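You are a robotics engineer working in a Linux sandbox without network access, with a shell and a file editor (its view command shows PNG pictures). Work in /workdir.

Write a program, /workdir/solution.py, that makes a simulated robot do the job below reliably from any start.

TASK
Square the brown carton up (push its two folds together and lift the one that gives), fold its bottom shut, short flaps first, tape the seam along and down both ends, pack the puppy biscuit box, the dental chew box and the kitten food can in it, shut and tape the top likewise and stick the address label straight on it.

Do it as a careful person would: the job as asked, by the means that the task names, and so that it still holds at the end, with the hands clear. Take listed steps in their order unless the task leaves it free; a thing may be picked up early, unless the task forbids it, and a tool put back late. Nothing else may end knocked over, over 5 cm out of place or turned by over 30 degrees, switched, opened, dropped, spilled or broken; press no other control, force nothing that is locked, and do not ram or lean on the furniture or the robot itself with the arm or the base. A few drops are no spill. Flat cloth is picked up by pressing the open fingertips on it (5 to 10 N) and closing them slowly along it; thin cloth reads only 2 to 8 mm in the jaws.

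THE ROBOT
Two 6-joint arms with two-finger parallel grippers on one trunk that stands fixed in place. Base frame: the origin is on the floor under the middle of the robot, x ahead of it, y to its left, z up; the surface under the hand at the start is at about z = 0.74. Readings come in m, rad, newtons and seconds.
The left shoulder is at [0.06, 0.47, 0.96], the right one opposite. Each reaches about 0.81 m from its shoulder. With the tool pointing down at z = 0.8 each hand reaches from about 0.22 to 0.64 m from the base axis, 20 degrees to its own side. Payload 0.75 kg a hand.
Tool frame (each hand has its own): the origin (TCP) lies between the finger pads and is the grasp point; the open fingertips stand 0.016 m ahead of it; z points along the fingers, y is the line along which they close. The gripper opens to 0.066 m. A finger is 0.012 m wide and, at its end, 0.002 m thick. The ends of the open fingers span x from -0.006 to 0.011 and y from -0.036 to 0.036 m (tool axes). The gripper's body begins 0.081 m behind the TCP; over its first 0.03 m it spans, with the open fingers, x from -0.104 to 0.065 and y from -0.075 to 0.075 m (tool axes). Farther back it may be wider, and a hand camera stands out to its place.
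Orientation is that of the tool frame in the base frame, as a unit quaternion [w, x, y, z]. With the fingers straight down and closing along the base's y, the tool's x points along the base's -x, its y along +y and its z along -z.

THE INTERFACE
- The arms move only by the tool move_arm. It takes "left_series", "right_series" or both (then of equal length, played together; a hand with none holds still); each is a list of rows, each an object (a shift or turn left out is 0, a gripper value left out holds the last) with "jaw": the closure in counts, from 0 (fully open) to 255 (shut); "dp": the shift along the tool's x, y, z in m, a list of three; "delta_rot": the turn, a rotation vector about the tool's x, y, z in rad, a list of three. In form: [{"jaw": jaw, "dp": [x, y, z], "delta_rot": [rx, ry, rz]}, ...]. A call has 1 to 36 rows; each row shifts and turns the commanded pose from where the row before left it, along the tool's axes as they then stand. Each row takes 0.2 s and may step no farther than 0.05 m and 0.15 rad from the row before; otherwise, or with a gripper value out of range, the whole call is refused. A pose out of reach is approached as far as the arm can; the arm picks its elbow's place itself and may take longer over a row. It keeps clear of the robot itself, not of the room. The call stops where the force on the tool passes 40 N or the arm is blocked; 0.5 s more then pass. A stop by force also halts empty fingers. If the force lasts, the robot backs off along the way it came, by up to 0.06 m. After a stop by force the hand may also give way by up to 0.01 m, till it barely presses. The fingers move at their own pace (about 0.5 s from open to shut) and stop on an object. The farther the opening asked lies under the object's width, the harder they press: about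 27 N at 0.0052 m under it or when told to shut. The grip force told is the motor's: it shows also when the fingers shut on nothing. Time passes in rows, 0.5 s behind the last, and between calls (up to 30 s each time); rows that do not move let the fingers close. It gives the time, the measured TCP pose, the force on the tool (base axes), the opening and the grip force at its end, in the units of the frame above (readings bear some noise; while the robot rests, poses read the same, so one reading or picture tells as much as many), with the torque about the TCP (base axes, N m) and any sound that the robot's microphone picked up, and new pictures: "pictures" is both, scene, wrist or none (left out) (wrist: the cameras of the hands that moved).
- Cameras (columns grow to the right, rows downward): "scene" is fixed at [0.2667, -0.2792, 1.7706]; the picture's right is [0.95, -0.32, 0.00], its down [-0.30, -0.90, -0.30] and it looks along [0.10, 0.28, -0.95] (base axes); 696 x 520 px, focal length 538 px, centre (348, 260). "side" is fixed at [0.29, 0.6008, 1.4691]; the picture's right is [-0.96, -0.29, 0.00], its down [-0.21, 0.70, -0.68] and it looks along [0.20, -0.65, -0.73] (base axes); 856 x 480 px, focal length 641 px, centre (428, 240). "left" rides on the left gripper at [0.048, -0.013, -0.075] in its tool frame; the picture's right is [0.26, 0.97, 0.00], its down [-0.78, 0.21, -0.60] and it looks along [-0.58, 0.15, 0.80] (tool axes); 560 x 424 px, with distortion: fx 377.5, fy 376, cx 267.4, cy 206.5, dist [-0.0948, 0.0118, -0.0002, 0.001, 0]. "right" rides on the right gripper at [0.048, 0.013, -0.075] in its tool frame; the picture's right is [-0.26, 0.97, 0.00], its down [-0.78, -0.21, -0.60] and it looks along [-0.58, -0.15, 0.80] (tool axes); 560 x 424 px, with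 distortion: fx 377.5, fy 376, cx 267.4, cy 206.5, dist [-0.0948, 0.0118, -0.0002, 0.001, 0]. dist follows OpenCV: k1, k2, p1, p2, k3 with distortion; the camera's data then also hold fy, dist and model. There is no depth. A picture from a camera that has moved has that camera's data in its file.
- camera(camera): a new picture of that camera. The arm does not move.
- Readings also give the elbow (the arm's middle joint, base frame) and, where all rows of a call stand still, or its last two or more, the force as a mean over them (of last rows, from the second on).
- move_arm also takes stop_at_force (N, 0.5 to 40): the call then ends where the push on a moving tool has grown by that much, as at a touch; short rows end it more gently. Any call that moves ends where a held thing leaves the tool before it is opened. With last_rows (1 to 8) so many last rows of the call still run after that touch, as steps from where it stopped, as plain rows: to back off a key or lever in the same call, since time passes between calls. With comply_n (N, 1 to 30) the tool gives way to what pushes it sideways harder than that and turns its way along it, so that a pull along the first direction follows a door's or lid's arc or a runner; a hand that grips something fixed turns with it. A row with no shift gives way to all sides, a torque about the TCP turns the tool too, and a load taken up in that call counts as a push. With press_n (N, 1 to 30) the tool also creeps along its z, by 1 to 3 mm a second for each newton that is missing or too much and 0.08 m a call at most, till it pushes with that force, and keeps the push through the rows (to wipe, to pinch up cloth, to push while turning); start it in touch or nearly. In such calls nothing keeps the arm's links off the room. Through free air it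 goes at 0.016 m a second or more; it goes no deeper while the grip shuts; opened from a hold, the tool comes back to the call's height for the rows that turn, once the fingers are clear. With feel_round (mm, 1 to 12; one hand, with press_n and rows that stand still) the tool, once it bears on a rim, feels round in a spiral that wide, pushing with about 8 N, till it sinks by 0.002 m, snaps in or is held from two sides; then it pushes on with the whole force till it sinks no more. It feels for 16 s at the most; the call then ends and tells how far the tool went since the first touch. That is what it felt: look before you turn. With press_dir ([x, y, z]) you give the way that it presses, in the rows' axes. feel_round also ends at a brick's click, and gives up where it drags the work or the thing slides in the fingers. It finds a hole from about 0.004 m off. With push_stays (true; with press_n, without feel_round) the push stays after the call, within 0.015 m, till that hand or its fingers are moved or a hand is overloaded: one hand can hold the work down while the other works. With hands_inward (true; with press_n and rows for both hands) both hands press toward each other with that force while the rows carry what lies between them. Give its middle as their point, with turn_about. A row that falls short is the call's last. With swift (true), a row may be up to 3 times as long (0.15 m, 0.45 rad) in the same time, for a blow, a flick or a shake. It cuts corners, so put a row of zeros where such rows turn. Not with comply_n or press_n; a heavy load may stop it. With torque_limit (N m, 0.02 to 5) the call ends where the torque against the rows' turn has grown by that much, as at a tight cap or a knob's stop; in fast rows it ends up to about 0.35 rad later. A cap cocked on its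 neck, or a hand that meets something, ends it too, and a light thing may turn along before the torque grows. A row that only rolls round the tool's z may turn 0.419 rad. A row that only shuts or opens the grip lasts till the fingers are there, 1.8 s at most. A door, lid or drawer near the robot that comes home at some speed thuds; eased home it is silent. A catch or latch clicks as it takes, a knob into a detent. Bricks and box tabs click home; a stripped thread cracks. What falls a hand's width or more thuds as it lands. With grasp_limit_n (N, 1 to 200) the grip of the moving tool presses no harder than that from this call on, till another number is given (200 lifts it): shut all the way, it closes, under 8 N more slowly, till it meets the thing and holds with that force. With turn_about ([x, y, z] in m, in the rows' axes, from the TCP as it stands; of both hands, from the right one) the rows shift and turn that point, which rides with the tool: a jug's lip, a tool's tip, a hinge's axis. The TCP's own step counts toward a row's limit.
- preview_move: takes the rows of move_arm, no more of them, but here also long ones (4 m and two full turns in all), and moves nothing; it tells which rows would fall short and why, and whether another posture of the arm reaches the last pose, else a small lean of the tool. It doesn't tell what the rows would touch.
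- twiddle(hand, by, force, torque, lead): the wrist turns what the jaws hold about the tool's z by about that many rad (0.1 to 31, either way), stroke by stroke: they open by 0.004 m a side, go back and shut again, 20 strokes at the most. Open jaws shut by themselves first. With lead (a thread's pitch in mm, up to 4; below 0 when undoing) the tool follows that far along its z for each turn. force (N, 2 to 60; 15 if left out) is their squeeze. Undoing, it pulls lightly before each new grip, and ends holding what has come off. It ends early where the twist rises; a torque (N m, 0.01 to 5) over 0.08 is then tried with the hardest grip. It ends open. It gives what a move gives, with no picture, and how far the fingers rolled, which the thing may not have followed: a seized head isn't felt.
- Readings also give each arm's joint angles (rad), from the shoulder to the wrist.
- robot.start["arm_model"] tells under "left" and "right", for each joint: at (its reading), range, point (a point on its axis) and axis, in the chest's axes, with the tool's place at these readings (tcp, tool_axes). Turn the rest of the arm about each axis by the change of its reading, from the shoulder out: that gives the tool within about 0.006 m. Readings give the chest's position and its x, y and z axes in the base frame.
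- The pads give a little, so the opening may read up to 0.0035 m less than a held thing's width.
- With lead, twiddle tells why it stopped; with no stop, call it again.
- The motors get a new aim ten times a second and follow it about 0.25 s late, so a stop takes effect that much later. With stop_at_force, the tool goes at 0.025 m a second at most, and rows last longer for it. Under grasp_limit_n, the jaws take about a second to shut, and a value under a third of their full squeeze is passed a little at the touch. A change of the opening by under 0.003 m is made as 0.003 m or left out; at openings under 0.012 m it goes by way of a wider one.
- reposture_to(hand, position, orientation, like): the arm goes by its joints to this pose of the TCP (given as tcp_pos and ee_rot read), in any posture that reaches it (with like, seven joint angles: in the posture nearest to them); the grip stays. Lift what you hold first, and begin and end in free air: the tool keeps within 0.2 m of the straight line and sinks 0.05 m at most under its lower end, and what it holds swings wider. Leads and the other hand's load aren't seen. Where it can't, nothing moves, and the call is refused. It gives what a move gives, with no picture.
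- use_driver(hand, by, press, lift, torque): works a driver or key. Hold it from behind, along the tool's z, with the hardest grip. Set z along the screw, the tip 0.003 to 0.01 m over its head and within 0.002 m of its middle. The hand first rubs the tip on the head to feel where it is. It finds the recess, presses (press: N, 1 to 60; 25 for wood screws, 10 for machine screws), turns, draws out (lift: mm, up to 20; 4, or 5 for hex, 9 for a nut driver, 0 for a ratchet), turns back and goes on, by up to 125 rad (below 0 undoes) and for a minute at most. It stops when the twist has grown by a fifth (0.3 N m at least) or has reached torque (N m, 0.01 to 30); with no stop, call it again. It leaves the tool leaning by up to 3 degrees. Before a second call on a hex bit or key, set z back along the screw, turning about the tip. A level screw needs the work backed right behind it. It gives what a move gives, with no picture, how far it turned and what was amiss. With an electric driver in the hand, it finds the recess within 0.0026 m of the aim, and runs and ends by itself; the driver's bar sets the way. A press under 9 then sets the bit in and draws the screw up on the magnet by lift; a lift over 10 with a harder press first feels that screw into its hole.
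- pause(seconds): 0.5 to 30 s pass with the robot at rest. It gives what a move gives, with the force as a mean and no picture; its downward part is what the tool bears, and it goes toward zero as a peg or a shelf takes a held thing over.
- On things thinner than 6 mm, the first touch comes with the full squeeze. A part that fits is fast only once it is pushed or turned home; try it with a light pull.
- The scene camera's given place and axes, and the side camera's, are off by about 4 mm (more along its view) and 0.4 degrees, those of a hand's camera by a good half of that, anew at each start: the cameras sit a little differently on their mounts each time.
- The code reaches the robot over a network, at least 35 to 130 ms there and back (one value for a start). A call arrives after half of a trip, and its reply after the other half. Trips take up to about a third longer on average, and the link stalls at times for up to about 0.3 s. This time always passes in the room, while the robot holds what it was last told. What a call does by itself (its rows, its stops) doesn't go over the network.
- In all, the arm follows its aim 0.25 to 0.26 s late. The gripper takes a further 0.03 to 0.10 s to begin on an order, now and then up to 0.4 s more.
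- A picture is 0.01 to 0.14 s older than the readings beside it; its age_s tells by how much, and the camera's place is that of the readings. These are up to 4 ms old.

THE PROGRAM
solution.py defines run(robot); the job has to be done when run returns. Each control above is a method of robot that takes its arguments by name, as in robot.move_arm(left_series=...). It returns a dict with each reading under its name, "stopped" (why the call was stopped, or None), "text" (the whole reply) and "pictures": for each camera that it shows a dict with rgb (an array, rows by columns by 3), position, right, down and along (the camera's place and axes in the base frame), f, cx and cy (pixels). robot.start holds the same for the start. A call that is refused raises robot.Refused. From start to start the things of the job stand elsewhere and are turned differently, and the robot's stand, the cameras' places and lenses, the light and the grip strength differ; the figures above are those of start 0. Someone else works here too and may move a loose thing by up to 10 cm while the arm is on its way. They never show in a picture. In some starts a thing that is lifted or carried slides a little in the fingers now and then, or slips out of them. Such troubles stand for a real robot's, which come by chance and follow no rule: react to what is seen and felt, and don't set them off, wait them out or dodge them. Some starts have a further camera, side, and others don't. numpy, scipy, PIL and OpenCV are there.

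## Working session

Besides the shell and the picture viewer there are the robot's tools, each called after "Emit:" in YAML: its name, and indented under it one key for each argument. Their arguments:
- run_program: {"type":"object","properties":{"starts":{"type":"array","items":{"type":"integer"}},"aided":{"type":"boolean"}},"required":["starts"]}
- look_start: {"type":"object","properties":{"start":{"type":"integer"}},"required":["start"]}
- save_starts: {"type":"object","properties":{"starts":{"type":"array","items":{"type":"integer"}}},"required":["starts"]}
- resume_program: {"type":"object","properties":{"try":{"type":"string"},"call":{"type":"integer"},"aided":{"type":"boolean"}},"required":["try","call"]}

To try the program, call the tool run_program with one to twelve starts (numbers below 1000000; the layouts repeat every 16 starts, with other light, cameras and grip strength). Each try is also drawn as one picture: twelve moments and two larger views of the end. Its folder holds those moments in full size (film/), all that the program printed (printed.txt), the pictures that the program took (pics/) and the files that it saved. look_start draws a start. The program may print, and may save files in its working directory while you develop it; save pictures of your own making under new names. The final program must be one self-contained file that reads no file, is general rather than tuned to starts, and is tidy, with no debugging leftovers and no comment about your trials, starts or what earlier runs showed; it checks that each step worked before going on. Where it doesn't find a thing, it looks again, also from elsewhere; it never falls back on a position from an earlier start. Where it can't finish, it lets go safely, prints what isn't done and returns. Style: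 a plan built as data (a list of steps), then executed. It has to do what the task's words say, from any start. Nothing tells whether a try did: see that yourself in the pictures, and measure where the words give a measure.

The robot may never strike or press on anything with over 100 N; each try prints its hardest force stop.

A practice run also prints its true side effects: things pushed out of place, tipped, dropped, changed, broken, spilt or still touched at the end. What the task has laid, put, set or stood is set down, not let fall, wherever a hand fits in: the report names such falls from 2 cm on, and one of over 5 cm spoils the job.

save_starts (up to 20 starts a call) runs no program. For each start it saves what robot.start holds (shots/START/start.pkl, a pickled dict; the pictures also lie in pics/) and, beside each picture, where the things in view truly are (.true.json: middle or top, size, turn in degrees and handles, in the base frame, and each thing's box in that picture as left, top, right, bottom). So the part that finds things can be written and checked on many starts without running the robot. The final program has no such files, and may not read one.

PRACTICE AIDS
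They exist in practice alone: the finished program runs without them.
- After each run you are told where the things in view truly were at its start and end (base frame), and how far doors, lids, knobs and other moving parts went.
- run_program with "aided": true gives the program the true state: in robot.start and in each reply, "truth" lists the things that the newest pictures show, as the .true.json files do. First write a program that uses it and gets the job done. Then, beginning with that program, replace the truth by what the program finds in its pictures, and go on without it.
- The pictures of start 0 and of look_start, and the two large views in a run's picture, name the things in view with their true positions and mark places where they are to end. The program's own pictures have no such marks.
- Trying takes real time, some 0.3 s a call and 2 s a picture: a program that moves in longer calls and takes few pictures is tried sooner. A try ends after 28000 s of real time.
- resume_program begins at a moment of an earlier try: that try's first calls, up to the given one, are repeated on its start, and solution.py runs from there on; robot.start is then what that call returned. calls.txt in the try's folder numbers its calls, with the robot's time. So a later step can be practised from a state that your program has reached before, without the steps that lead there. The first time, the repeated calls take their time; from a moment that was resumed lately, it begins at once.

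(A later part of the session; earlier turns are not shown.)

View /workdir/v/m.png

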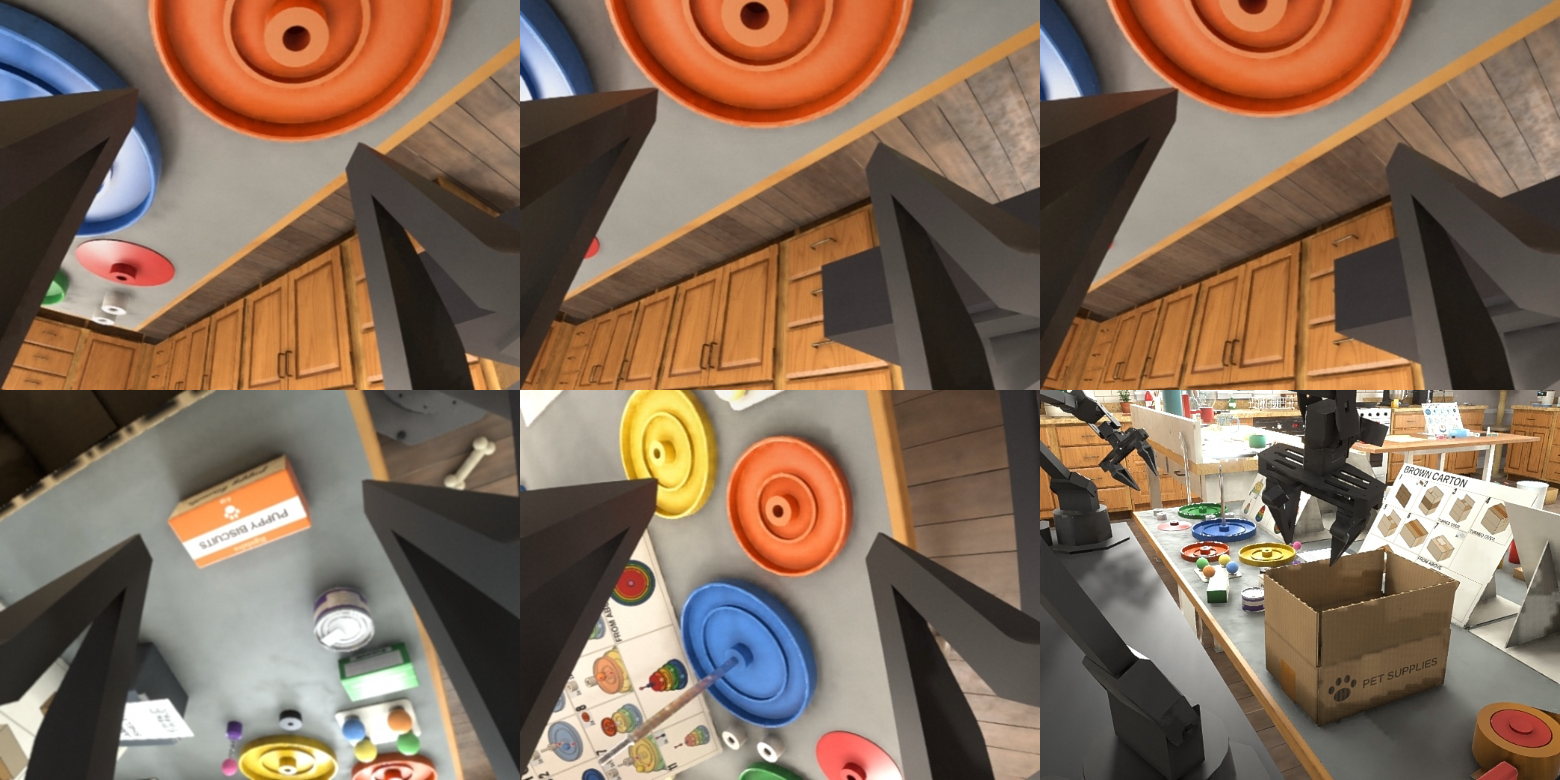

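```bash
cd /workdir && ls && wc -l src/* && diff -rq src /tmp/src_149; cat src/d_things.py
```

```text
__pycache__
build.py
dev
exp
gl.sh
last.sh
log.sh
mk.sh
mont.py
old
pics
rs.sh
runs
shots
show.sh
solution.py
src
start0
tr.sh
v
   164 src/a_base.py
   370 src/b_arm.py
   202 src/c_eyes.py
   399 src/d_things.py
   332 src/e_job.py
   575 src/f_scripts.py
   398 src/g_steps.py
  2440 total


# ---------------------------------------------------------------- the things and how they are found

LONG, WIDE, HIGH, FLAP, BOARD = 0.24, 0.17, 0.101, 0.086, 0.004
SHORT_HINGE, LONG_HINGE = 0.047, 0.051
TAPE_TAIL = 0.045
ROLLER, ROLLER_RADIUS = vec(0.238, -0.031, 0.029), 0.0125
GUN_PLATE = [block((0.056, 0.179), (-0.022, 0.043), (0, 0.003))]
LABEL_LENGTH, LABEL_WIDTH, FEEDER_HEIGHT = 0.114, 0.076, 0.075
CHANCE, FINEST, GLARE = 0.2, 0.0007, math.log(3 * 235 + 60)
CORNERS = np.array(list(itertools.product((-1, 1), repeat=3)) * 2)
OCTAGONS = np.array([(math.cos(a), math.sin(a), z) for a in np.arange(8) * math.pi / 4 for z in (-1, 1)])


class Thing:
    """A rigid thing that stands at the state x, y, yaw. It looks the same after each period of yaw.

    Its halo is room round its thin parts that the hands keep out of.
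    """

    def __init__(self, name, parts, period, sure=0.45, mass=0.1, centre=(0, 0, 0.02), halo=()):
        self.name, self.own, self.period, self.sure, self.mass, self.centre = name, parts, period, sure, mass, centre
        self.state, self.lift, self.spread = None, 0.0, vec(0.008, 0.008, 0.1 if period else 0)
        self.doubts, self.halo = [], halo

    def shape(self, state):
        return placed(shifted(spot(*state[:3]), self.lift * Z), self.own)

    def variants(self, state):
        """Other states worth a try, too far off to be reached by small changes."""
        return []

    @property
    def parts(self):
        return [] if self.state is None else self.shape(self.state)

    @property
    def frame(self):
        return spot(*self.state[:3])

    @property
    def bounds(self):
        return placed(self.frame, self.halo)

    def move_to(self, T):
        self.state[:3] = T[0, 3], T[1, 3], math.atan2(T[1, 0], T[0, 0])

    def at(self, x, y, yaw):
        """The same thing at another place."""
        other = copy.deepcopy(self)
        other.state[:3] = x, y, yaw
        return other

    def fall(self, T, lift):
        """It has dropped from about the pose T on to something lift high."""
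        self.doubt()
        self.move_to(T)
        self.lift = lift

    def doubt(self):
        """Before its state is changed: till it is seen again, it may also have stayed as it is."""
        doubts, self.doubts = self.doubts, []
        self.doubts = [copy.deepcopy(self)] + doubts


class Good(Thing):
    """A box or a can that is to be packed, if it can be, at the slot (x, y) of the carton."""

    def __init__(self, name, size, colour, slot):
        (x, y, z), self.size, self.colour, self.slot = vec(*size) / 2, vec(*size), colour, slot
        if x == y:
            super().__init__(name, [drum(0, 0, x, (0, 1.3 * z), colour), drum(0, 0, x, (1.3 * z, 2 * z))], 0, 0.55)
        elif x == z:
            super().__init__(name, placed(pose(z * Z, rx(math.pi / 2)), [drum(0, 0, x, (-y, y), colour)]), math.pi)
        else:
            super().__init__(name, [block((-x, x), (-y, y), (0, 2 * z), colour)], math.pi)

    def fall(self, T, lift):
        """It may have landed on its side; a can then points any way."""
        super().fall(T, lift)
        for turn in (0,) if self.period else (-1, 0, 1):
            self.doubts.append(Good(self.name, self.size[[0, 2, 1]], self.colour, self.slot))
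            self.doubts[-1].state, self.doubts[-1].lift = self.state + turn * Z, lift


class Carton(Thing):
    """The state is x, y, yaw, the angle between its walls and the angles of the upper flaps.

    Walls and flaps are counted round from the +x end, so the even ones are the short ones.
    """

    def __init__(self):
        super().__init__("brown carton", None, 2 * math.pi, 0.42)
        self.stance, self.loose = "lying", ()
        self.spread = vec(0.008, 0.008, 0.06, 0, 0, 0, 0, 0)

    @property
    def middle(self):
        """The height of the middle of the walls while it stands."""
        return LONG_HINGE + (FLAP if self.stance == "on flaps" else BOARD / 2)

    @property
    def top(self):
        """The height of its shut top."""
        return self.middle + LONG_HINGE + BOARD / 2

    @property
    def bounds(self):
        """One block round the standing carton, whose thin boards would slip between the points of a hand's skin."""
        points = apply(inv(self.frame), skin(self.parts, 0.1))
        return [] if self.stance == "lying" else placed(self.frame, [block(*zip(points.min(0), points.max(0)))])

    def body(self, state):
        if self.stance != "lying":
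            return shifted(spot(*state[:3]), self.middle * Z)
        return spot(*state[:3]) @ pose(R=rx(math.pi / 2)) @ pose(WIDE / 2 * rz(state[3])[:, 0] + BOARD * Y)

    def shape(self, state):
        a, b = LONG / 2 * X, WIDE / 2 * rz(state[3])[:, 0]
        lower, parts = math.pi / 2 if self.stance == "on bottom" else 0, []
        for k, (centre, along) in enumerate(((a, b), (b, -a), (-a, -b), (-b, a))):
            half = np.linalg.norm(along)
            wall = pose(centre, rz(math.atan2(along[1], along[0]))) @ pose(-BOARD / 2 * Y)
            parts.append(Part(wall, vec(half, BOARD / 2, HIGH / 2), "card", False))
            for up, angle in ((1, state[4 + k]), (-1, lower)):
                hinge = wall @ pose(up * (LONG_HINGE if k % 2 else SHORT_HINGE) * Z, rx(-up * angle))
                parts.append(Part(hinge @ pose(up * FLAP / 2 * Z), vec(half - 0.003, BOARD / 2, FLAP / 2), "card", False))
        return placed(self.body(state), parts)

    def flap(self, k, angle=None):
        """The part that is an upper flap, as it stands or at an angle in degrees."""
        return self.shape(self.state if angle is None else np.where(np.arange(8) == 4 + k, rad(angle), self.state))[3 * k + 1]

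    def expect(self, flaps=None, skew=None, loose=()):
        """Tell the angles (degrees) that it should have now, and for some of them the others that they may have."""
        if flaps is not None:
            self.state[4:] = rad(flaps)
        if skew is not None:
            self.state[3] = rad(skew)
        self.loose, self.spread[3:] = loose, 0
        for k, _ in loose:
            self.spread[k] = 0.06 if k == 3 else 0.12

    def surrounds(self, point):
        x, y, _ = apply(inv(self.frame), point)
        return self.stance == "on bottom" and abs(x) < LONG / 2 and abs(y) < WIDE / 2

    def variants(self, state):
        return [[np.where(np.arange(8) == k, rad(angle), state) for angle in angles] for k, angles in self.loose
                if angles]


class Gun(Thing):
    """The tape gun. It lies on its plate, unless a fall has flipped it."""

    def __init__(self):
        super().__init__("tape gun", placed(pose(0.029 * Z), [
            block((-0.055, 0.072), (-0.011, 0.011), (-0.014, 0.014), "red"),
            drum(0.132, 0.030, 0.054, (-0.024, 0.024), "orange"), drum(0.132, 0.030, 0.037, (-0.024, 0.026), "red"),
            drum(ROLLER[0], ROLLER[1], ROLLER_RADIUS, (-0.025, 0.025), "dark")]),
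            2 * math.pi, mass=0.45, centre=(0.12, 0.02, 0.029))
        self.flipped = False

    def shape(self, state):
        if self.flipped:
            return placed(spot(*state[:3]) @ pose(0.049 * Z, ry(-0.06) @ rx(math.pi)), self.own + GUN_PLATE)
        return super().shape(state)

    def fall(self, T, lift):
        super().fall(T, 0)
        self.doubt()
        self.flipped = not self.flipped


def label():
    x, y, z = LABEL_LENGTH / 2, LABEL_WIDTH / 2, FEEDER_HEIGHT
    return Thing("address label", [block((-x, x), (-y, y), (z, z + 0.0005), "white"),
                                   block((-0.033, 0.085), (-0.06, 0.06), (0, z), "dark")], 2 * math.pi, 0.3,
                 halo=[block((-x - 0.009, x), (-y - 0.009, y + 0.009), (z - 0.013, z + 0.013)),
                       block((-0.04, 0.092), (-0.067, 0.067), (0, z + 0.007))])


def outline(solid, eye):
    """Points along the parts' edges: the part's number, and the point and the edge's direction in its frame."""
    step, found = np.clip(solid.half.max() / 12, 0.004, 0.009), []
    for k, half in enumerate(solid.half):
        edges = []
        if solid.round[k]:
            angles = np.linspace(0, 2 * math.pi, math.ceil(2 * math.pi * half[0] / step), endpoint=False)
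            ring = np.column_stack([np.cos(angles), np.sin(angles), 0 * angles])
            edges += [((ring + up * Z) * half, np.cross(Z, ring)) for up in (-1, 1)]
            x, y, _ = apply(inv(solid.T[k]), eye)
            flank = math.acos(min(1, half[0] / math.hypot(x, y)))
            lines = [(2, rz(math.atan2(y, x) + side * flank)[:, 0]) for side in (-1, 1)]
        else:
            lines = [(axis, np.roll(vec(0, u, v), axis)) for axis in range(3) for u in (-1, 1) for v in (-1, 1)]
        for axis, corner in lines:
            count, way = int(2 * half[axis] / step), np.eye(3)[axis]
            marks = (2 * np.arange(count)[:, None] + 1) / max(count, 1) - 1
            edges.append(((corner + marks * way) * half, np.tile(way, (count, 1))))
        points, ways = (np.vstack(column) for column in zip(*edges))
        found.append((np.full(len(points), k), points, ways))
    return (np.concatenate(column) for column in zip(*found))


def evidence(view, solids, others, reach):
    """For each edge point of solids[0] in sight: how much the picture looks like that edge at each step across it,
    and by how many steps the edge moves across in the further solids. A step is a pixel, or more from close by."""
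    solid, eye = solids[0], view.T[:3, 3]
    part, local, way = outline(solid, eye)
    points = np.einsum("nij,nj->ni", solid.T[part, :3, :3], local) + solid.T[part, :3, 3]
    px, far = view.project(points), np.linalg.norm(points - eye, axis=1)
    along = view.project(points + 0.001 * np.einsum("nij,nj->ni", solid.T[part, :3, :3], way)) - px
    keep = (sample(view.clear, px[None])[0] > 0) & ((points - eye) @ view.T[:3, 2] > 0.02)
    keep &= np.linalg.norm(along, axis=1) * far > 0.0003 * view.f[0]
    for blocker in [solid] + others:
        keep[keep] = blocker.entries(eye, unit(points[keep] - eye)).min(0) > far[keep] - 0.0006
    if keep.sum() < 4:
        return None
    grain = max(1, FINEST * view.f[0] / np.median(far[keep]))
    part, local, px, along = part[keep], local[keep], px[keep], grain * unit(along[keep])
    across = along @ np.array([[0, 1], [-1, 0]])
    moves = [((view.project(np.einsum("nij,nj->ni", s.T[part, :3, :3], local) + s.T[part, :3, 3]) - px) * across).sum(1)
             / grain ** 2 for s in solids]
    line = px[:, None] + np.arange(-reach - 3, reach + 4)[:, None] * across[:, None]
    tone = np.log(sum(sample(view.rgb, line + shift * along[:, None]).astype(np.float32) for shift in (-1.5, 0, 1.5)) + 60)
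    step = np.linalg.norm(tone[:, 4:-2] - tone[:, 2:-4], axis=2) + 1e-6
    peak = maximum_filter1d(step, 5)
    value = step ** 2 / (peak ** 2 + 0.1 ** 2)
    shown, glare = {colour: view.shows(colour, line) for colour in set(solid.colour)}, tone.max(2) > GLARE
    for side, window in ((-1, slice(0, -6)), (1, slice(6, None))):
        entries = solid.entries(eye, view.rays(px + 3 * side * across) @ view.T[:3, :3].T)
        beside = np.where(np.isfinite(entries.min(0)), solid.colour[entries.argmin(0)], "")
        for colour, shows in shown.items():
            inside, outside = beside == colour, (beside == "") & (solid.colour[part] == colour) & (colour != "any")
            value[inside] *= 0.2 + 0.8 * np.maximum(shows, glare * (colour != "dark"))[inside, window]
            value[outside] *= 1 - 0.6 * shows[outside, window]
    clear = sample(view.clear, line) > 0
    value[~(clear[:, :-6] & clear[:, 6:])] = CHANCE
    return value, np.array(moves).T[:, 1:]


def agreement(shape, state, views, others):
    """By how much the pictures show a shape's edges better than chance, summed, and how well on average."""
    found = [evidence(view, [Solid(shape(state))], others, 2) for view in views]
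    values = np.concatenate([value.max(1) for value, _ in filter(None, found)] + [np.zeros(10)])
    return (values - 1.5 * CHANCE).sum(), values.mean()


def fit(shape, start, spread, views, others, levels=((1, 2.5), (0.4, 1.3), (0.15, 0.8))):
    """The state near the start at which the shape's edges lie best on those of the pictures."""
    state, free, random = start.copy(), np.flatnonzero(spread), np.random.default_rng(0)
    for width, blur in levels:
        solids = [Solid(shape(state + 0.02 * change)) for change in np.vstack([0 * spread, np.diag(spread)[free]])]
        reach = round(4 + 36 * width)
        found = list(filter(None, (evidence(view, solids, others, reach) for view in views)))
        if not found:
            break
        value, moves = (np.vstack(column) for column in zip(*found))
        value = gaussian_filter1d(value, blur, mode="nearest") * math.sqrt(blur) - CHANCE
        rows = np.tile(np.arange(len(value), dtype=np.float32), (120, 1))
        moves, best, gone = (moves / 0.02).astype(np.float32), np.zeros(len(free)), (state - start)[free] / spread[free]
        for size in width * np.geomspace(1.5, 0.08, 6 + 2 * len(free)):
            tries = best + size * random.normal(size=(120, len(free))) * (random.random((120, len(free))) < 0.5)
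            tries[0] = best
            score = cv2.remap(value, tries.astype(np.float32) @ moves.T + reach, rows, cv2.INTER_LINEAR).sum(1)
            best = tries[np.argmax(score - 0.5 * ((tries + gone) ** 2).sum(1))]
        state[free] += best * spread[free]
    return state


def showing(views, colour, points):
    """For each row of a table of points, the share of them that the pictures show in a colour."""
    shown, seen = np.zeros((2, len(points)))
    for view in views:
        px = view.project(points)
        clear = sample(view.clear, px) * ((points - view.T[:3, 3]) @ view.T[:3, 2] > 0.02)
        shown, seen = shown + (view.shows(colour, px) * clear).sum(1), seen + clear.sum(1)
    return shown / (seen + points.shape[1])


def coloured(parts):
    return [part for part in parts if part.colour not in ("any", "dark")]


def silhouetting(thing, views, some_state):
    """A function that tells for a state how much more the thing's silhouettes hold of its colours than of others."""
    colour = "+".join(sorted({part.colour for part in coloured(thing.shape(some_state))}))
    tints = []
    for view in views:
        px = np.stack(np.meshgrid(*[np.arange(0, size, 4) for size in view.clear.shape[::-1]]), -1)
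        tint = view.shows(colour.replace("+white", ""), px) - 0.5
        if "+white" in colour:
            tint = 2 * np.maximum(tint, 0) + 0.3 * view.shows(colour, px) - 0.3
        tints.append(tint * sample(view.clear, px))

    def held(state):
        solid, total = Solid([part for part in thing.shape(state) if part.colour != "dark"]), 0
        corners = np.where(solid.round[:, None, None], OCTAGONS, CORNERS) * solid.half[:, None]
        corners = corners @ solid.T[:, :3, :3].transpose(0, 2, 1) + solid.T[:, None, :3, 3]
        for view, tint in zip(views, tints):
            mask, middle = np.zeros(tint.shape, np.uint8), corners.mean((0, 1)) - view.T[:3, 3]
            if middle @ view.T[:3, 2] > 0.03:
                for hull, own in zip((view.project(corners) / 4).round().astype(np.int32), solid.colour):
                    cv2.fillConvexPoly(mask, cv2.convexHull(hull), int(own != "any"))
                total += tint[mask > 0].sum() * np.linalg.norm(middle) / view.f[0]
        return total

    return held


def climb(score, state, spread, steps):
    """A better state by random steps that get smaller. Returns its score and the state."""
    random, best = np.random.default_rng(0), score(state)
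    for size in np.geomspace(1, 0.2, steps):
        other = state + size * spread * random.normal(size=len(state)) * (random.random(len(state)) < 0.6)
        best, state = max((best, state), (score(other), other), key=lambda pair: pair[0])
    return best, state


def likely_states(thing, state, views, reach, turn):
    """A few states within a reach and a turn of a state, at which the pictures show the thing's colours."""
    parts = coloured(placed(inv(spot(*state[:3])), thing.shape(state)))
    points = np.random.default_rng(0).permutation(skin(parts, 0.02))[:24]
    colour = "+".join(sorted({part.colour for part in parts})).replace("+white", "")
    places = np.array(list(itertools.product(*(np.arange(c - r, c + r, 0.012) for c, r in zip(state, reach)), [TABLE])))
    span = min(2 * turn, thing.period)
    yaws = state[2] + span * np.linspace(-0.5, 0.5, math.ceil(span / 0.4) + 1)
    scores = np.array([showing(views, colour, places[:, None] + points @ rz(yaw).T) for yaw in yaws])
    states = [state, *itertools.chain(*thing.variants(state))]
    for _ in range(12):
        k, n = np.unravel_index(scores.argmax(), scores.shape)
        states.append(np.concatenate([places[n, :2], [yaws[k]], state[3:]]))
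        scores[max(k - 1, 0):k + 2, np.linalg.norm(places - places[n], axis=1) < 0.045] = -1
    score, spread = silhouetting(thing, views, state), thing.spread * np.where(np.arange(len(state)) == 3, 5, 2.5)
    for steps, keep in ((30, 6), (100, 4)):
        found, states = sorted((climb(score, state, spread, steps) for state in states), key=lambda pair: -pair[0]), []
        for _, state in found:
            if len(states) < keep and all((np.abs(state - other) > 1.5 * spread).any() for other in states):
                states.append(state)
    return states


def best_views(views, parts, count=5):
    """The pictures that show the most of some parts."""
    points = skin(parts, 0.03)

    def shown(view):
        depth = (points - view.T[:3, 3]) @ view.T[:3, 2]
        return (sample(view.clear, view.project(points)[None])[0] * (depth > 0.02) / np.maximum(depth, 0.3)).sum()

    return sorted(views, key=shown, reverse=True)[:count]


def refine(thing, state, views, others):
    """The thing's best state near a state, how strongly the pictures speak for it and how well it fits."""
    views = best_views(views, thing.shape(state))
    if thing.variants(state):
        state = fit(thing.shape, state, thing.spread, views, others, ((1, 2.5), (0.3, 1.0)))
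        for k in range(len(thing.variants(state))):
            state = max([state] + thing.variants(state)[k], key=lambda s: agreement(thing.shape, s, views, others))
    state = fit(thing.shape, state, thing.spread, views, others)
    return (state, *agreement(thing.shape, state, views, others))


def search(thing, views, others, near, reach, turn):
    """As refine, for the thing's best state where it is believed to be, or else round there or round near."""
    found = [] if near is not None else [refine(thing, thing.state, views, others)]
    if found and found[0][2] >= thing.sure + 0.12:
        return found[0]

    def credible(state, _, quality):
        """Another place has to show the thing clearly better, and very well where something else is believed to be."""
        if found and found[0][2] >= thing.sure and np.linalg.norm((state - found[0][0])[:2]) > 0.05:
            return quality > max(found[0][2] + 0.15, 0.65)
        return quality > 0.7 or all(other.distances(skin(thing.shape(state), 0.02)).min() > -0.01 for other in others)

    rivals = [refine(thing, state, views, others)
              for state in likely_states(thing, thing.state if near is None else near, views, reach, turn)]
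    return max(found + [rival for rival in rivals if credible(*rival)] or [(None, -math.inf, 0)],
               key=lambda result: result[1])


def locate(thing, views, others, near=None, reach=(0.12, 0.12), turn=0.6):
    """Find a thing in pictures and settle the doubts about it. Returns whether it was found."""
    others = [Solid(others)] if others else []
    found = [(guess, *search(guess, views, others, near, reach, turn)) for guess in [thing] + thing.doubts]
    guess, state, _, quality = max(found, key=lambda result: result[2])
    if quality >= thing.sure:
        vars(thing).update(vars(guess), state=state, doubts=[])
    return quality >= thing.sure


def table_edge(views):
    """How far ahead the table's grey top begins, behind its wooden rim."""
    xs = np.arange(0.17, 0.34, 0.003)
    lines = np.array([[(x, y, TABLE) for y in np.linspace(-0.45, 0.3, 60)] for x in xs])
    return xs[np.argmax(showing(views, "grey", lines + 0.006 * X) * showing(views, "card", lines - 0.005 * X))]
```

```bash
cd /workdir && cat src/e_job.py
```

```text
# ---------------------------------------------------------------- looking, weighing up and moving

UNWORKABLE, LIKING, MOST_LAG = 1000, 0.03, 0.066
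UNSURVEYED = [block((0.175, 1.2), (-1, 1), (0.7, 0.88)), block((0.64, 1.2), (-1, 1), (0.7, 1.2))]
SURVEY = [  # for the left and the right camera: where it is, where it looks and its roll
    (((0.33, 0.20, 1.12), (0.42, 0.15, 0.76), 0), ((0.35, -0.45, 1.12), (0.47, -0.48, 0.76), 0)),
    (((0.45, 0.30, 1.10), (0.40, 0.05, 0.76), 90), ((0.48, -0.40, 1.10), (0.42, -0.15, 0.76), -90)),
    (((0.28, 0.35, 1.05), (0.58, 0.10, 0.80), 0), ((0.28, -0.13, 1.08), (0.55, 0.05, 0.78), 0)),
    (((0.25, 0.05, 1.10), (0.48, -0.15, 0.76), -45), ((0.30, -0.38, 1.10), (0.70, -0.15, 0.85), 60)),
    (((0.30, 0.08, 1.15), (0.70, 0.00, 0.85), 45), ((0.25, -0.28, 1.15), (0.45, -0.22, 0.76), -45)),
    (((0.48, 0.14, 1.12), (0.35, 0.08, 0.76), -90), ((0.42, -0.22, 1.12), (0.47, -0.48, 0.76), 90)),
    (((0.42, 0.22, 1.20), (0.48, -0.15, 0.76), 0), ((0.48, -0.22, 1.12), (0.35, -0.22, 0.76), 150)),
    (((0.22, 0.25, 1.15), (0.45, -0.05, 0.78), 0), ((0.24, -0.48, 1.15), (0.48, -0.12, 0.78), 0))]


def options(**values):
    """Lists the values, best first, that may be chosen for the arguments of a function that writes a script.

    A script is a list of legs (see lay_out), which may also have these entries:
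    travel: get there by any free way; load: what the hands carry from now on; sweep: points of a thing that is moved;
    feel: hands that correct their offset after the leg; bear: the same, along the push alone;
    veer: what is added to the hands' offsets; listen: forget what was heard before; may_stop: go on after a stop;
    unless: a test, and scripts that are tried in turn while it fails; check: called after the leg;
    otherwise: the legs that back out where the check fails; shun: parts of a handled thing that are not to be touched.
    """
    def mark(write):
        write.options = values
        return write
    return mark


def motion(leg):
    return {key: leg[key] for key in ("left", "right", "push", "jaws", "speed", "turn", "dwell") if key in leg}


def burden(margins):
    """What margins cost: nothing from 1 up, and under 0 they cannot be worked with."""
    return sum(UNWORKABLE * (1 - 0.3 * m) if m < 0 else (1 - m) ** 4 for m in margins if m < 1)


def is_near(A, B):
    return gap(A, B)[0] < 0.02 and gap(A, B)[1] < 0.15


def room_between(joints, openings, carried=()):
    """How near the left arm comes to the right one and to the parts that this carries."""
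    right = Solid([*arm_parts("right", joints["right"], openings["right"]), *carried])
    return right.distances(np.vstack(arm_skin("left", joints["left"], openings["left"]))).min()


class Job:
    """The robot with all that it knows of the table."""

    def __init__(self, link):
        self.robot = Robot(link)
        self.eyes = Eyes(self.robot)
        self.carton, self.gun, self.label = Carton(), Gun(), label()
        self.goods = [Good("puppy biscuit box", (0.105, 0.052, 0.038), "orange+white", (0.0, -0.05)),
                      Good("dental chew box", (0.08, 0.045, 0.032), "green+white", (0.036, 0.05)),
                      Good("kitten food can", (0.056, 0.056, 0.038), "purple+white", (-0.043, 0.05))]
        self.things = [self.carton, self.gun, self.label] + self.goods
        self.furniture, self.ground, self.views = STAND, UNSURVEYED, []
        self.edge = self.gun_place = self.laying = self.stuck = None
        self.retries = 0

    def vary(self, *values):
        """The first value at the first try of a step, and another one at each further try."""
        return values[self.retries % len(values)]

    def parts(self, *but):
        """The parts of the things on the table."""
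        but += tuple(arm.load.thing for arm in self.robot.arm.values())
        return [part for thing in self.things if thing not in but for guess in [thing] + thing.doubts
                for part in guess.parts]

    def travel(self, goals, jaws=None):
        self.robot.travel(self.furniture + self.ground + self.parts(), goals, jaws)

    def viewpoint(self, hand, beside, eyes, target, roll=None):
        """A tool pose that shows a target from the first of some places that it can, at a roll or with little ado."""
        arm, solid = self.robot.arm[hand], Solid(self.furniture + self.ground + self.parts() + beside)
        for eye in eyes:
            poses = self.eyes.poses(hand, np.asarray(eye), np.asarray(target))
            found = [(np.abs(q - arm.q).max() if roll is None else abs(wrap(15 * k - roll, 360)), k, q)
                     for k, (q, slack) in enumerate(solve(hand, T) for T in poses) if slack > 0.15]
            for _, k, q in sorted(found):
                if solid.distances(np.vstack(arm_skin(hand, q, OPEN))).min() > 0.02:
                    return poses[k]
        raise Failure(f"the {hand} hand finds no place to look from")

    def face(self, **wishes):
        """Take hands to viewpoints that are clear of each other. Each wish is the eyes, the target and maybe a roll."""
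        arms, goals = self.robot.arm, {}
        beside = [part for hand, arm in arms.items() if hand not in wishes for part in arm.parts(arm.q)]
        for hand, wish in wishes.items():
            goals[hand] = self.viewpoint(hand, beside, *wish)
            beside = arm_parts(hand, posture(hand, goals[hand]), OPEN)
        self.travel(goals, {hand: OPEN for hand in goals if not arms[hand].load.thing})

    def watch(self, target, hands=HANDS, far=0.36, swing=0, steep=52):
        """Turn the hands' cameras on a point, each from its own side or swung round from there."""
        def eyes(hand):
            x, y, _ = SHOULDER[hand] - target
            return [target + far * more * rz(math.atan2(y, x) - SIDE[hand] * rad(round_)) @ slant(X, Z, steep + up)
                    for more in (1, 1.3, 1.7) for round_ in (swing, swing / 2, 20, 0) for up in (0, 12, -12)]

        self.face(**{hand: (eyes(hand), target) for hand in hands})

    def find(self, thing, cameras, **search):
        """Take pictures and find a thing in them. Returns whether it was found."""
        self.views = [self.eyes.shoot(camera) for camera in cameras]
        return locate(thing, self.views, self.parts(thing), **search)

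    def confirm(self, thing, cameras):
        """Make sure that pictures do not show a thing elsewhere than it is believed to be."""
        expected = thing.frame
        if self.find(thing, cameras) and not is_near(expected, thing.frame):
            raise Failure(f"the {thing.name} is not where it was")

    def look(self, thing, hands=HANDS, turn=0.6, **how):
        """Find a thing anew; where it does not show, look again from elsewhere."""
        target = skin(thing.parts, 0.05).mean(0)
        for elsewhere in ({}, dict(swing=45, far=0.45), dict(swing=-30, steep=70, far=0.45)):
            self.watch(target, hands, **{**how, **elsewhere})
            if self.find(thing, [*hands, *self.eyes.fixed], reach=(0.2, 0.2) if elsewhere else (0.12, 0.12), turn=turn):
                return
        raise Failure(f"the {thing.name} is not to be seen")

    def searches(self):
        """For each thing in turn: the state round which it is looked for, how far off and how far turned."""
        yield self.carton, (0.43, -0.1, rad(90), rad(178), 0, 0, 0, 0), (0.17, 0.22), 0.6
        yield self.gun, (0.38, -0.45, 0), (0.17, 0.22), 0.8
        yield self.label, (0.55, 0.12, 0), (0.14, 0.22), 0.6
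        for good in self.goods:
            yield good, (0.42, self.label.state[1] - 0.01, 0), (0.2, 0.2), 4

    def survey(self):
        """Take pictures from all round, calibrate the arms by them and find the table and the things."""
        for hand in HANDS:
            self.robot.anchor(hand)
        views = []
        for pair in SURVEY:
            self.face(**{hand: ([eye], target, roll) for hand, (eye, target, roll) in zip(HANDS, pair)})
            views += [self.eyes.shoot(hand) for hand in HANDS]
        views += [self.eyes.shoot(camera) for camera in self.eyes.fixed]
        self.eyes.calibrate(views)
        self.edge = table_edge(views)
        for thing, near, reach, turn in self.searches():
            if not locate(thing, views, self.parts(thing), vec(*near), reach, turn):
                thing.state = vec(*near)
                self.look(thing)
        self.gun_place = self.gun.frame
        self.furnish()

    def furnish(self):
        """Keep off the cards at the back of the table and what stands about to the left."""
        self.furniture = STAND + [block((self.edge + 0.44, 1.2), (-1, 1), (0.7, 1.05))]
        self.ground = [block((self.edge, 1.2), (-1, 1), (0.6, TABLE)),
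                       block((self.edge, 1.2), (self.label.state[1] + 0.09, 1), (0.6, TABLE + 0.085))]

    def strain(self, script, touched, room, enough):
        """How near a script takes the arms to their limits, to things and to each other. Stops counting at enough."""
        halos = [part for thing in self.things if thing not in touched for part in thing.bounds]
        solid, arms = Solid(self.furniture + halos + self.parts(*touched)), self.robot.arm
        stations = {hand: [(arm.goal, arm.push, arm.opening)] for hand, arm in arms.items()}
        joints, loads, cost = {h: a.q for h, a in arms.items()}, {h: a.load for h, a in arms.items()}, 0
        pushes = {hand: arm.push for hand, arm in arms.items()}

        def led(hand):
            return joints[hand] + (give(hand, joints[hand], loads[hand], pushes[hand]) if pushes[hand].any() else 0)

        for leg in script:
            loads.update(leg.get("load", {}))
            pushes.update(leg.get("push", {}))
            if "sweep" in leg:
                resting = np.append(leg["sweep"][leg["sweep"][:, 2] < TABLE + 0.01, 0], 1)
                cost += 3 * burden([(solid.distances(leg["sweep"]).min() + 0.003) / room,
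                                    (np.percentile(resting, 15) - self.edge + 0.01) / 0.03])
            hands = [hand for hand in HANDS if hand in leg]
            stations = {hand: way[-1:] for hand, way in stations.items()}
            coarse = 99 if "travel" in leg else 1
            lay_out(stations, **{**motion(leg), "push": None, "dwell": 0, "speed": 0.05 * coarse, "turn": 0.3 * coarse})
            for k in range(1, len(stations["left"]) if hands else 0):
                margins = []
                for hand in hands:
                    T, _, opening = stations[hand][k]
                    last, (joints[hand], slack) = joints[hand], solve(hand, T)
                    tips, body = arm_skin(hand, joints[hand], opening)
                    clear = min(solid.distances(body).min(), body[:, 2].min() - TABLE)
                    if "shun" in leg:
                        clear = min(clear, Solid(leg["shun"]).distances(np.vstack([tips, body])).min())
                    margins += [slack / 0.25, (1.6 * coarse - np.abs(joints[hand] - last).max()) / 0.8,
                                (solid.distances(np.vstack([tips, apply(T, loads[hand].skin)])).min() + 0.008) / room,
                                (clear + 0.003) / room]
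                    cost += 4 * burden([(clear + 0.003) / 0.012])
                openings = {hand: way[k][2] for hand, way in stations.items()}
                between_arms = room_between(joints, openings, placed(stations["right"][k][0], loads["right"].parts))
                margins.append((between_arms + 0.005) / 0.025)
                if between_arms < 0.08:
                    margins.append((room_between({hand: led(hand) for hand in HANDS}, openings) - 0.006) / 0.022)
                cost += burden(margins)
                if cost >= enough:
                    return cost
            for hand in leg.get("push", ()):
                commanded, (first, *_), (last, *_) = forward(hand, led(hand))[0], stations[hand][0], stations[hand][-1]
                lagging = gap(commanded, last)[0] * (gap(first, last)[0] > 0.005)
                cost += burden([(Solid(STAND).distances(arm_skin(hand, led(hand), OPEN)[1]).min() - 0.012) / 0.012,
                                solve(hand, commanded)[1] / 0.1, (MOST_LAG - lagging) / 0.015])
        return cost

    def weigh(self, write, choices, touched, room=0.025):
        """Choose among values for a script's arguments: one at a time and, if that is not enough, several at random.

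        Returns the cost and the values.
        """
        counts, costs, random = [len(some) for some in choices.values()], {}, np.random.default_rng(0)

        def values(picks):
            return {name: choices[name][k] for name, k in zip(choices, picks)}

        def better(best, picks):
            liking, bar = LIKING * sum(picks), costs.get(best, math.inf)
            if picks not in costs and liking < bar:
                costs[picks] = liking + self.strain(write(**values(picks)), touched, room, bar - liking)
            return picks if costs.get(picks, math.inf) < bar - 1e-9 else best

        best, start, leaps = better(None, (0,) * len(counts)), None, 0
        while start != best:
            start = best
            for n, count in enumerate(counts):
                for k in range(count):
                    best = better(best, best[:n] + (k,) + best[n + 1:])
            while start == best and leaps < min(60 * costs[best] - 30, 300):
                leaps += 1
                changed = random.random(len(counts)) < 3 / (len(counts) + 2)
                best = better(best, tuple(np.where(changed, random.integers(counts), best).tolist()))
        return costs[best], values(best)

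    def choose(self, write, *things, touched=None, room=0.025, choices=None, **given):
        """The easiest way to do something with things: a function that writes its script for where they then are."""
        fixed = functools.partial(write, *things, **given)
        cost, values = self.weigh(fixed, {**write.options, **(choices or {})}, touched or things, room)
        if cost >= UNWORKABLE:
            raise Failure(f"the arms have no room for {write.__name__.replace('_', ' ')}")
        return functools.partial(fixed, **values)

    def approach(self, thing, hands, plan):
        """Hover over a thing, with the first leg of a planned script, until a close look shows it where it is expected.

        Returns the function that writes the script.
        """
        for _ in range(4):
            write, expected = plan(), thing.frame
            self.perform(write()[:1])
            if not self.find(thing, hands):
                self.look(thing, hands)
            elif is_near(expected, thing.frame):
                return write
        raise Failure(f"the {thing.name} is never where it was seen")

    def perform(self, script):
        robot, pending = self.robot, []

        def flush():
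            if pending:
                robot.move(*pending)
                pending.clear()

        for leg in script:
            if leg.keys() & {"load", "travel", "may_stop", "listen", "veer"}:
                flush()
            if "listen" in leg:
                robot.heard = ""
            for hand, load in leg.get("load", {}).items():
                robot.arm[hand].load = load
            for hand, shift in leg.get("veer", {}).items():
                robot.arm[hand].offset = robot.arm[hand].offset + shift
            if "travel" in leg:
                self.travel({hand: leg[hand] for hand in HANDS if hand in leg}, leg.get("jaws"))
            elif motion(leg) and not ("may_stop" in leg and robot.move(motion(leg), may_stop=True)):
                pending.append(motion(leg))
            if leg.keys() & {"feel", "bear", "check", "unless"}:
                flush()
            test, *remedies = leg.get("unless", [None])
            while remedies and not test(robot):
                self.perform(remedies.pop(0))
            for hand in leg.get("bear", ()):
                robot.arm[hand].feel(steering=0)
            for hand in leg.get("feel", ()):
                robot.arm[hand].feel()
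            try:
                leg.get("check", bool)(robot)
            except Failure:
                self.perform(leg.get("otherwise", []))
                raise
        flush()

    def note_falls(self):
        for arm in self.robot.arm.values():
            if arm.load.mass and arm.width < 0.012:
                T = arm.pose @ inv(arm.load.grip)
                arm.load.thing.fall(T, 2 * BOARD * self.carton.surrounds(T[:3, 3]))
                arm.load = Load()

    def back_off(self):
        """Stop pushing, let go of what is pinched, and draw the hands back and up till they are clear."""
        robot, ways = self.robot, {}
        for arm in robot.arm.values():
            arm.stay()
        robot.move(dict(dwell=5), may_stop=True)
        self.note_falls()
        for hand, arm in robot.arm.items():
            if not arm.load.thing and arm.opening < arm.width - 0.002:
                arm.opening = min(OPEN, arm.width + 0.014)
            ways[hand], solid = [arm.goal], Solid(self.ground + self.parts())
            level = abs(arm.goal[2, 2]) < 0.8 and not arm.load.thing
            for k, shift in enumerate([-0.01 * arm.goal[:3, 2]] * (3 * level) + [0.01 * Z] * 22):
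                T = shifted(ways[hand][-1], shift)
                q, slack = solve(hand, T)
                if slack > 0.1 and (k < 5 or solid.distances(arm.skin(q)).min() < 0.04):
                    ways[hand].append(T)
        robot.move(dict(dwell=3), may_stop=True)
        robot.move(ways, may_stop=True)
        self.note_falls()

    def do(self, write, *things, **how):
        """Choose and perform a script. Returns its arguments."""
        write = self.choose(write, *things, **how)
        self.perform(write())
        return write.keywords
```

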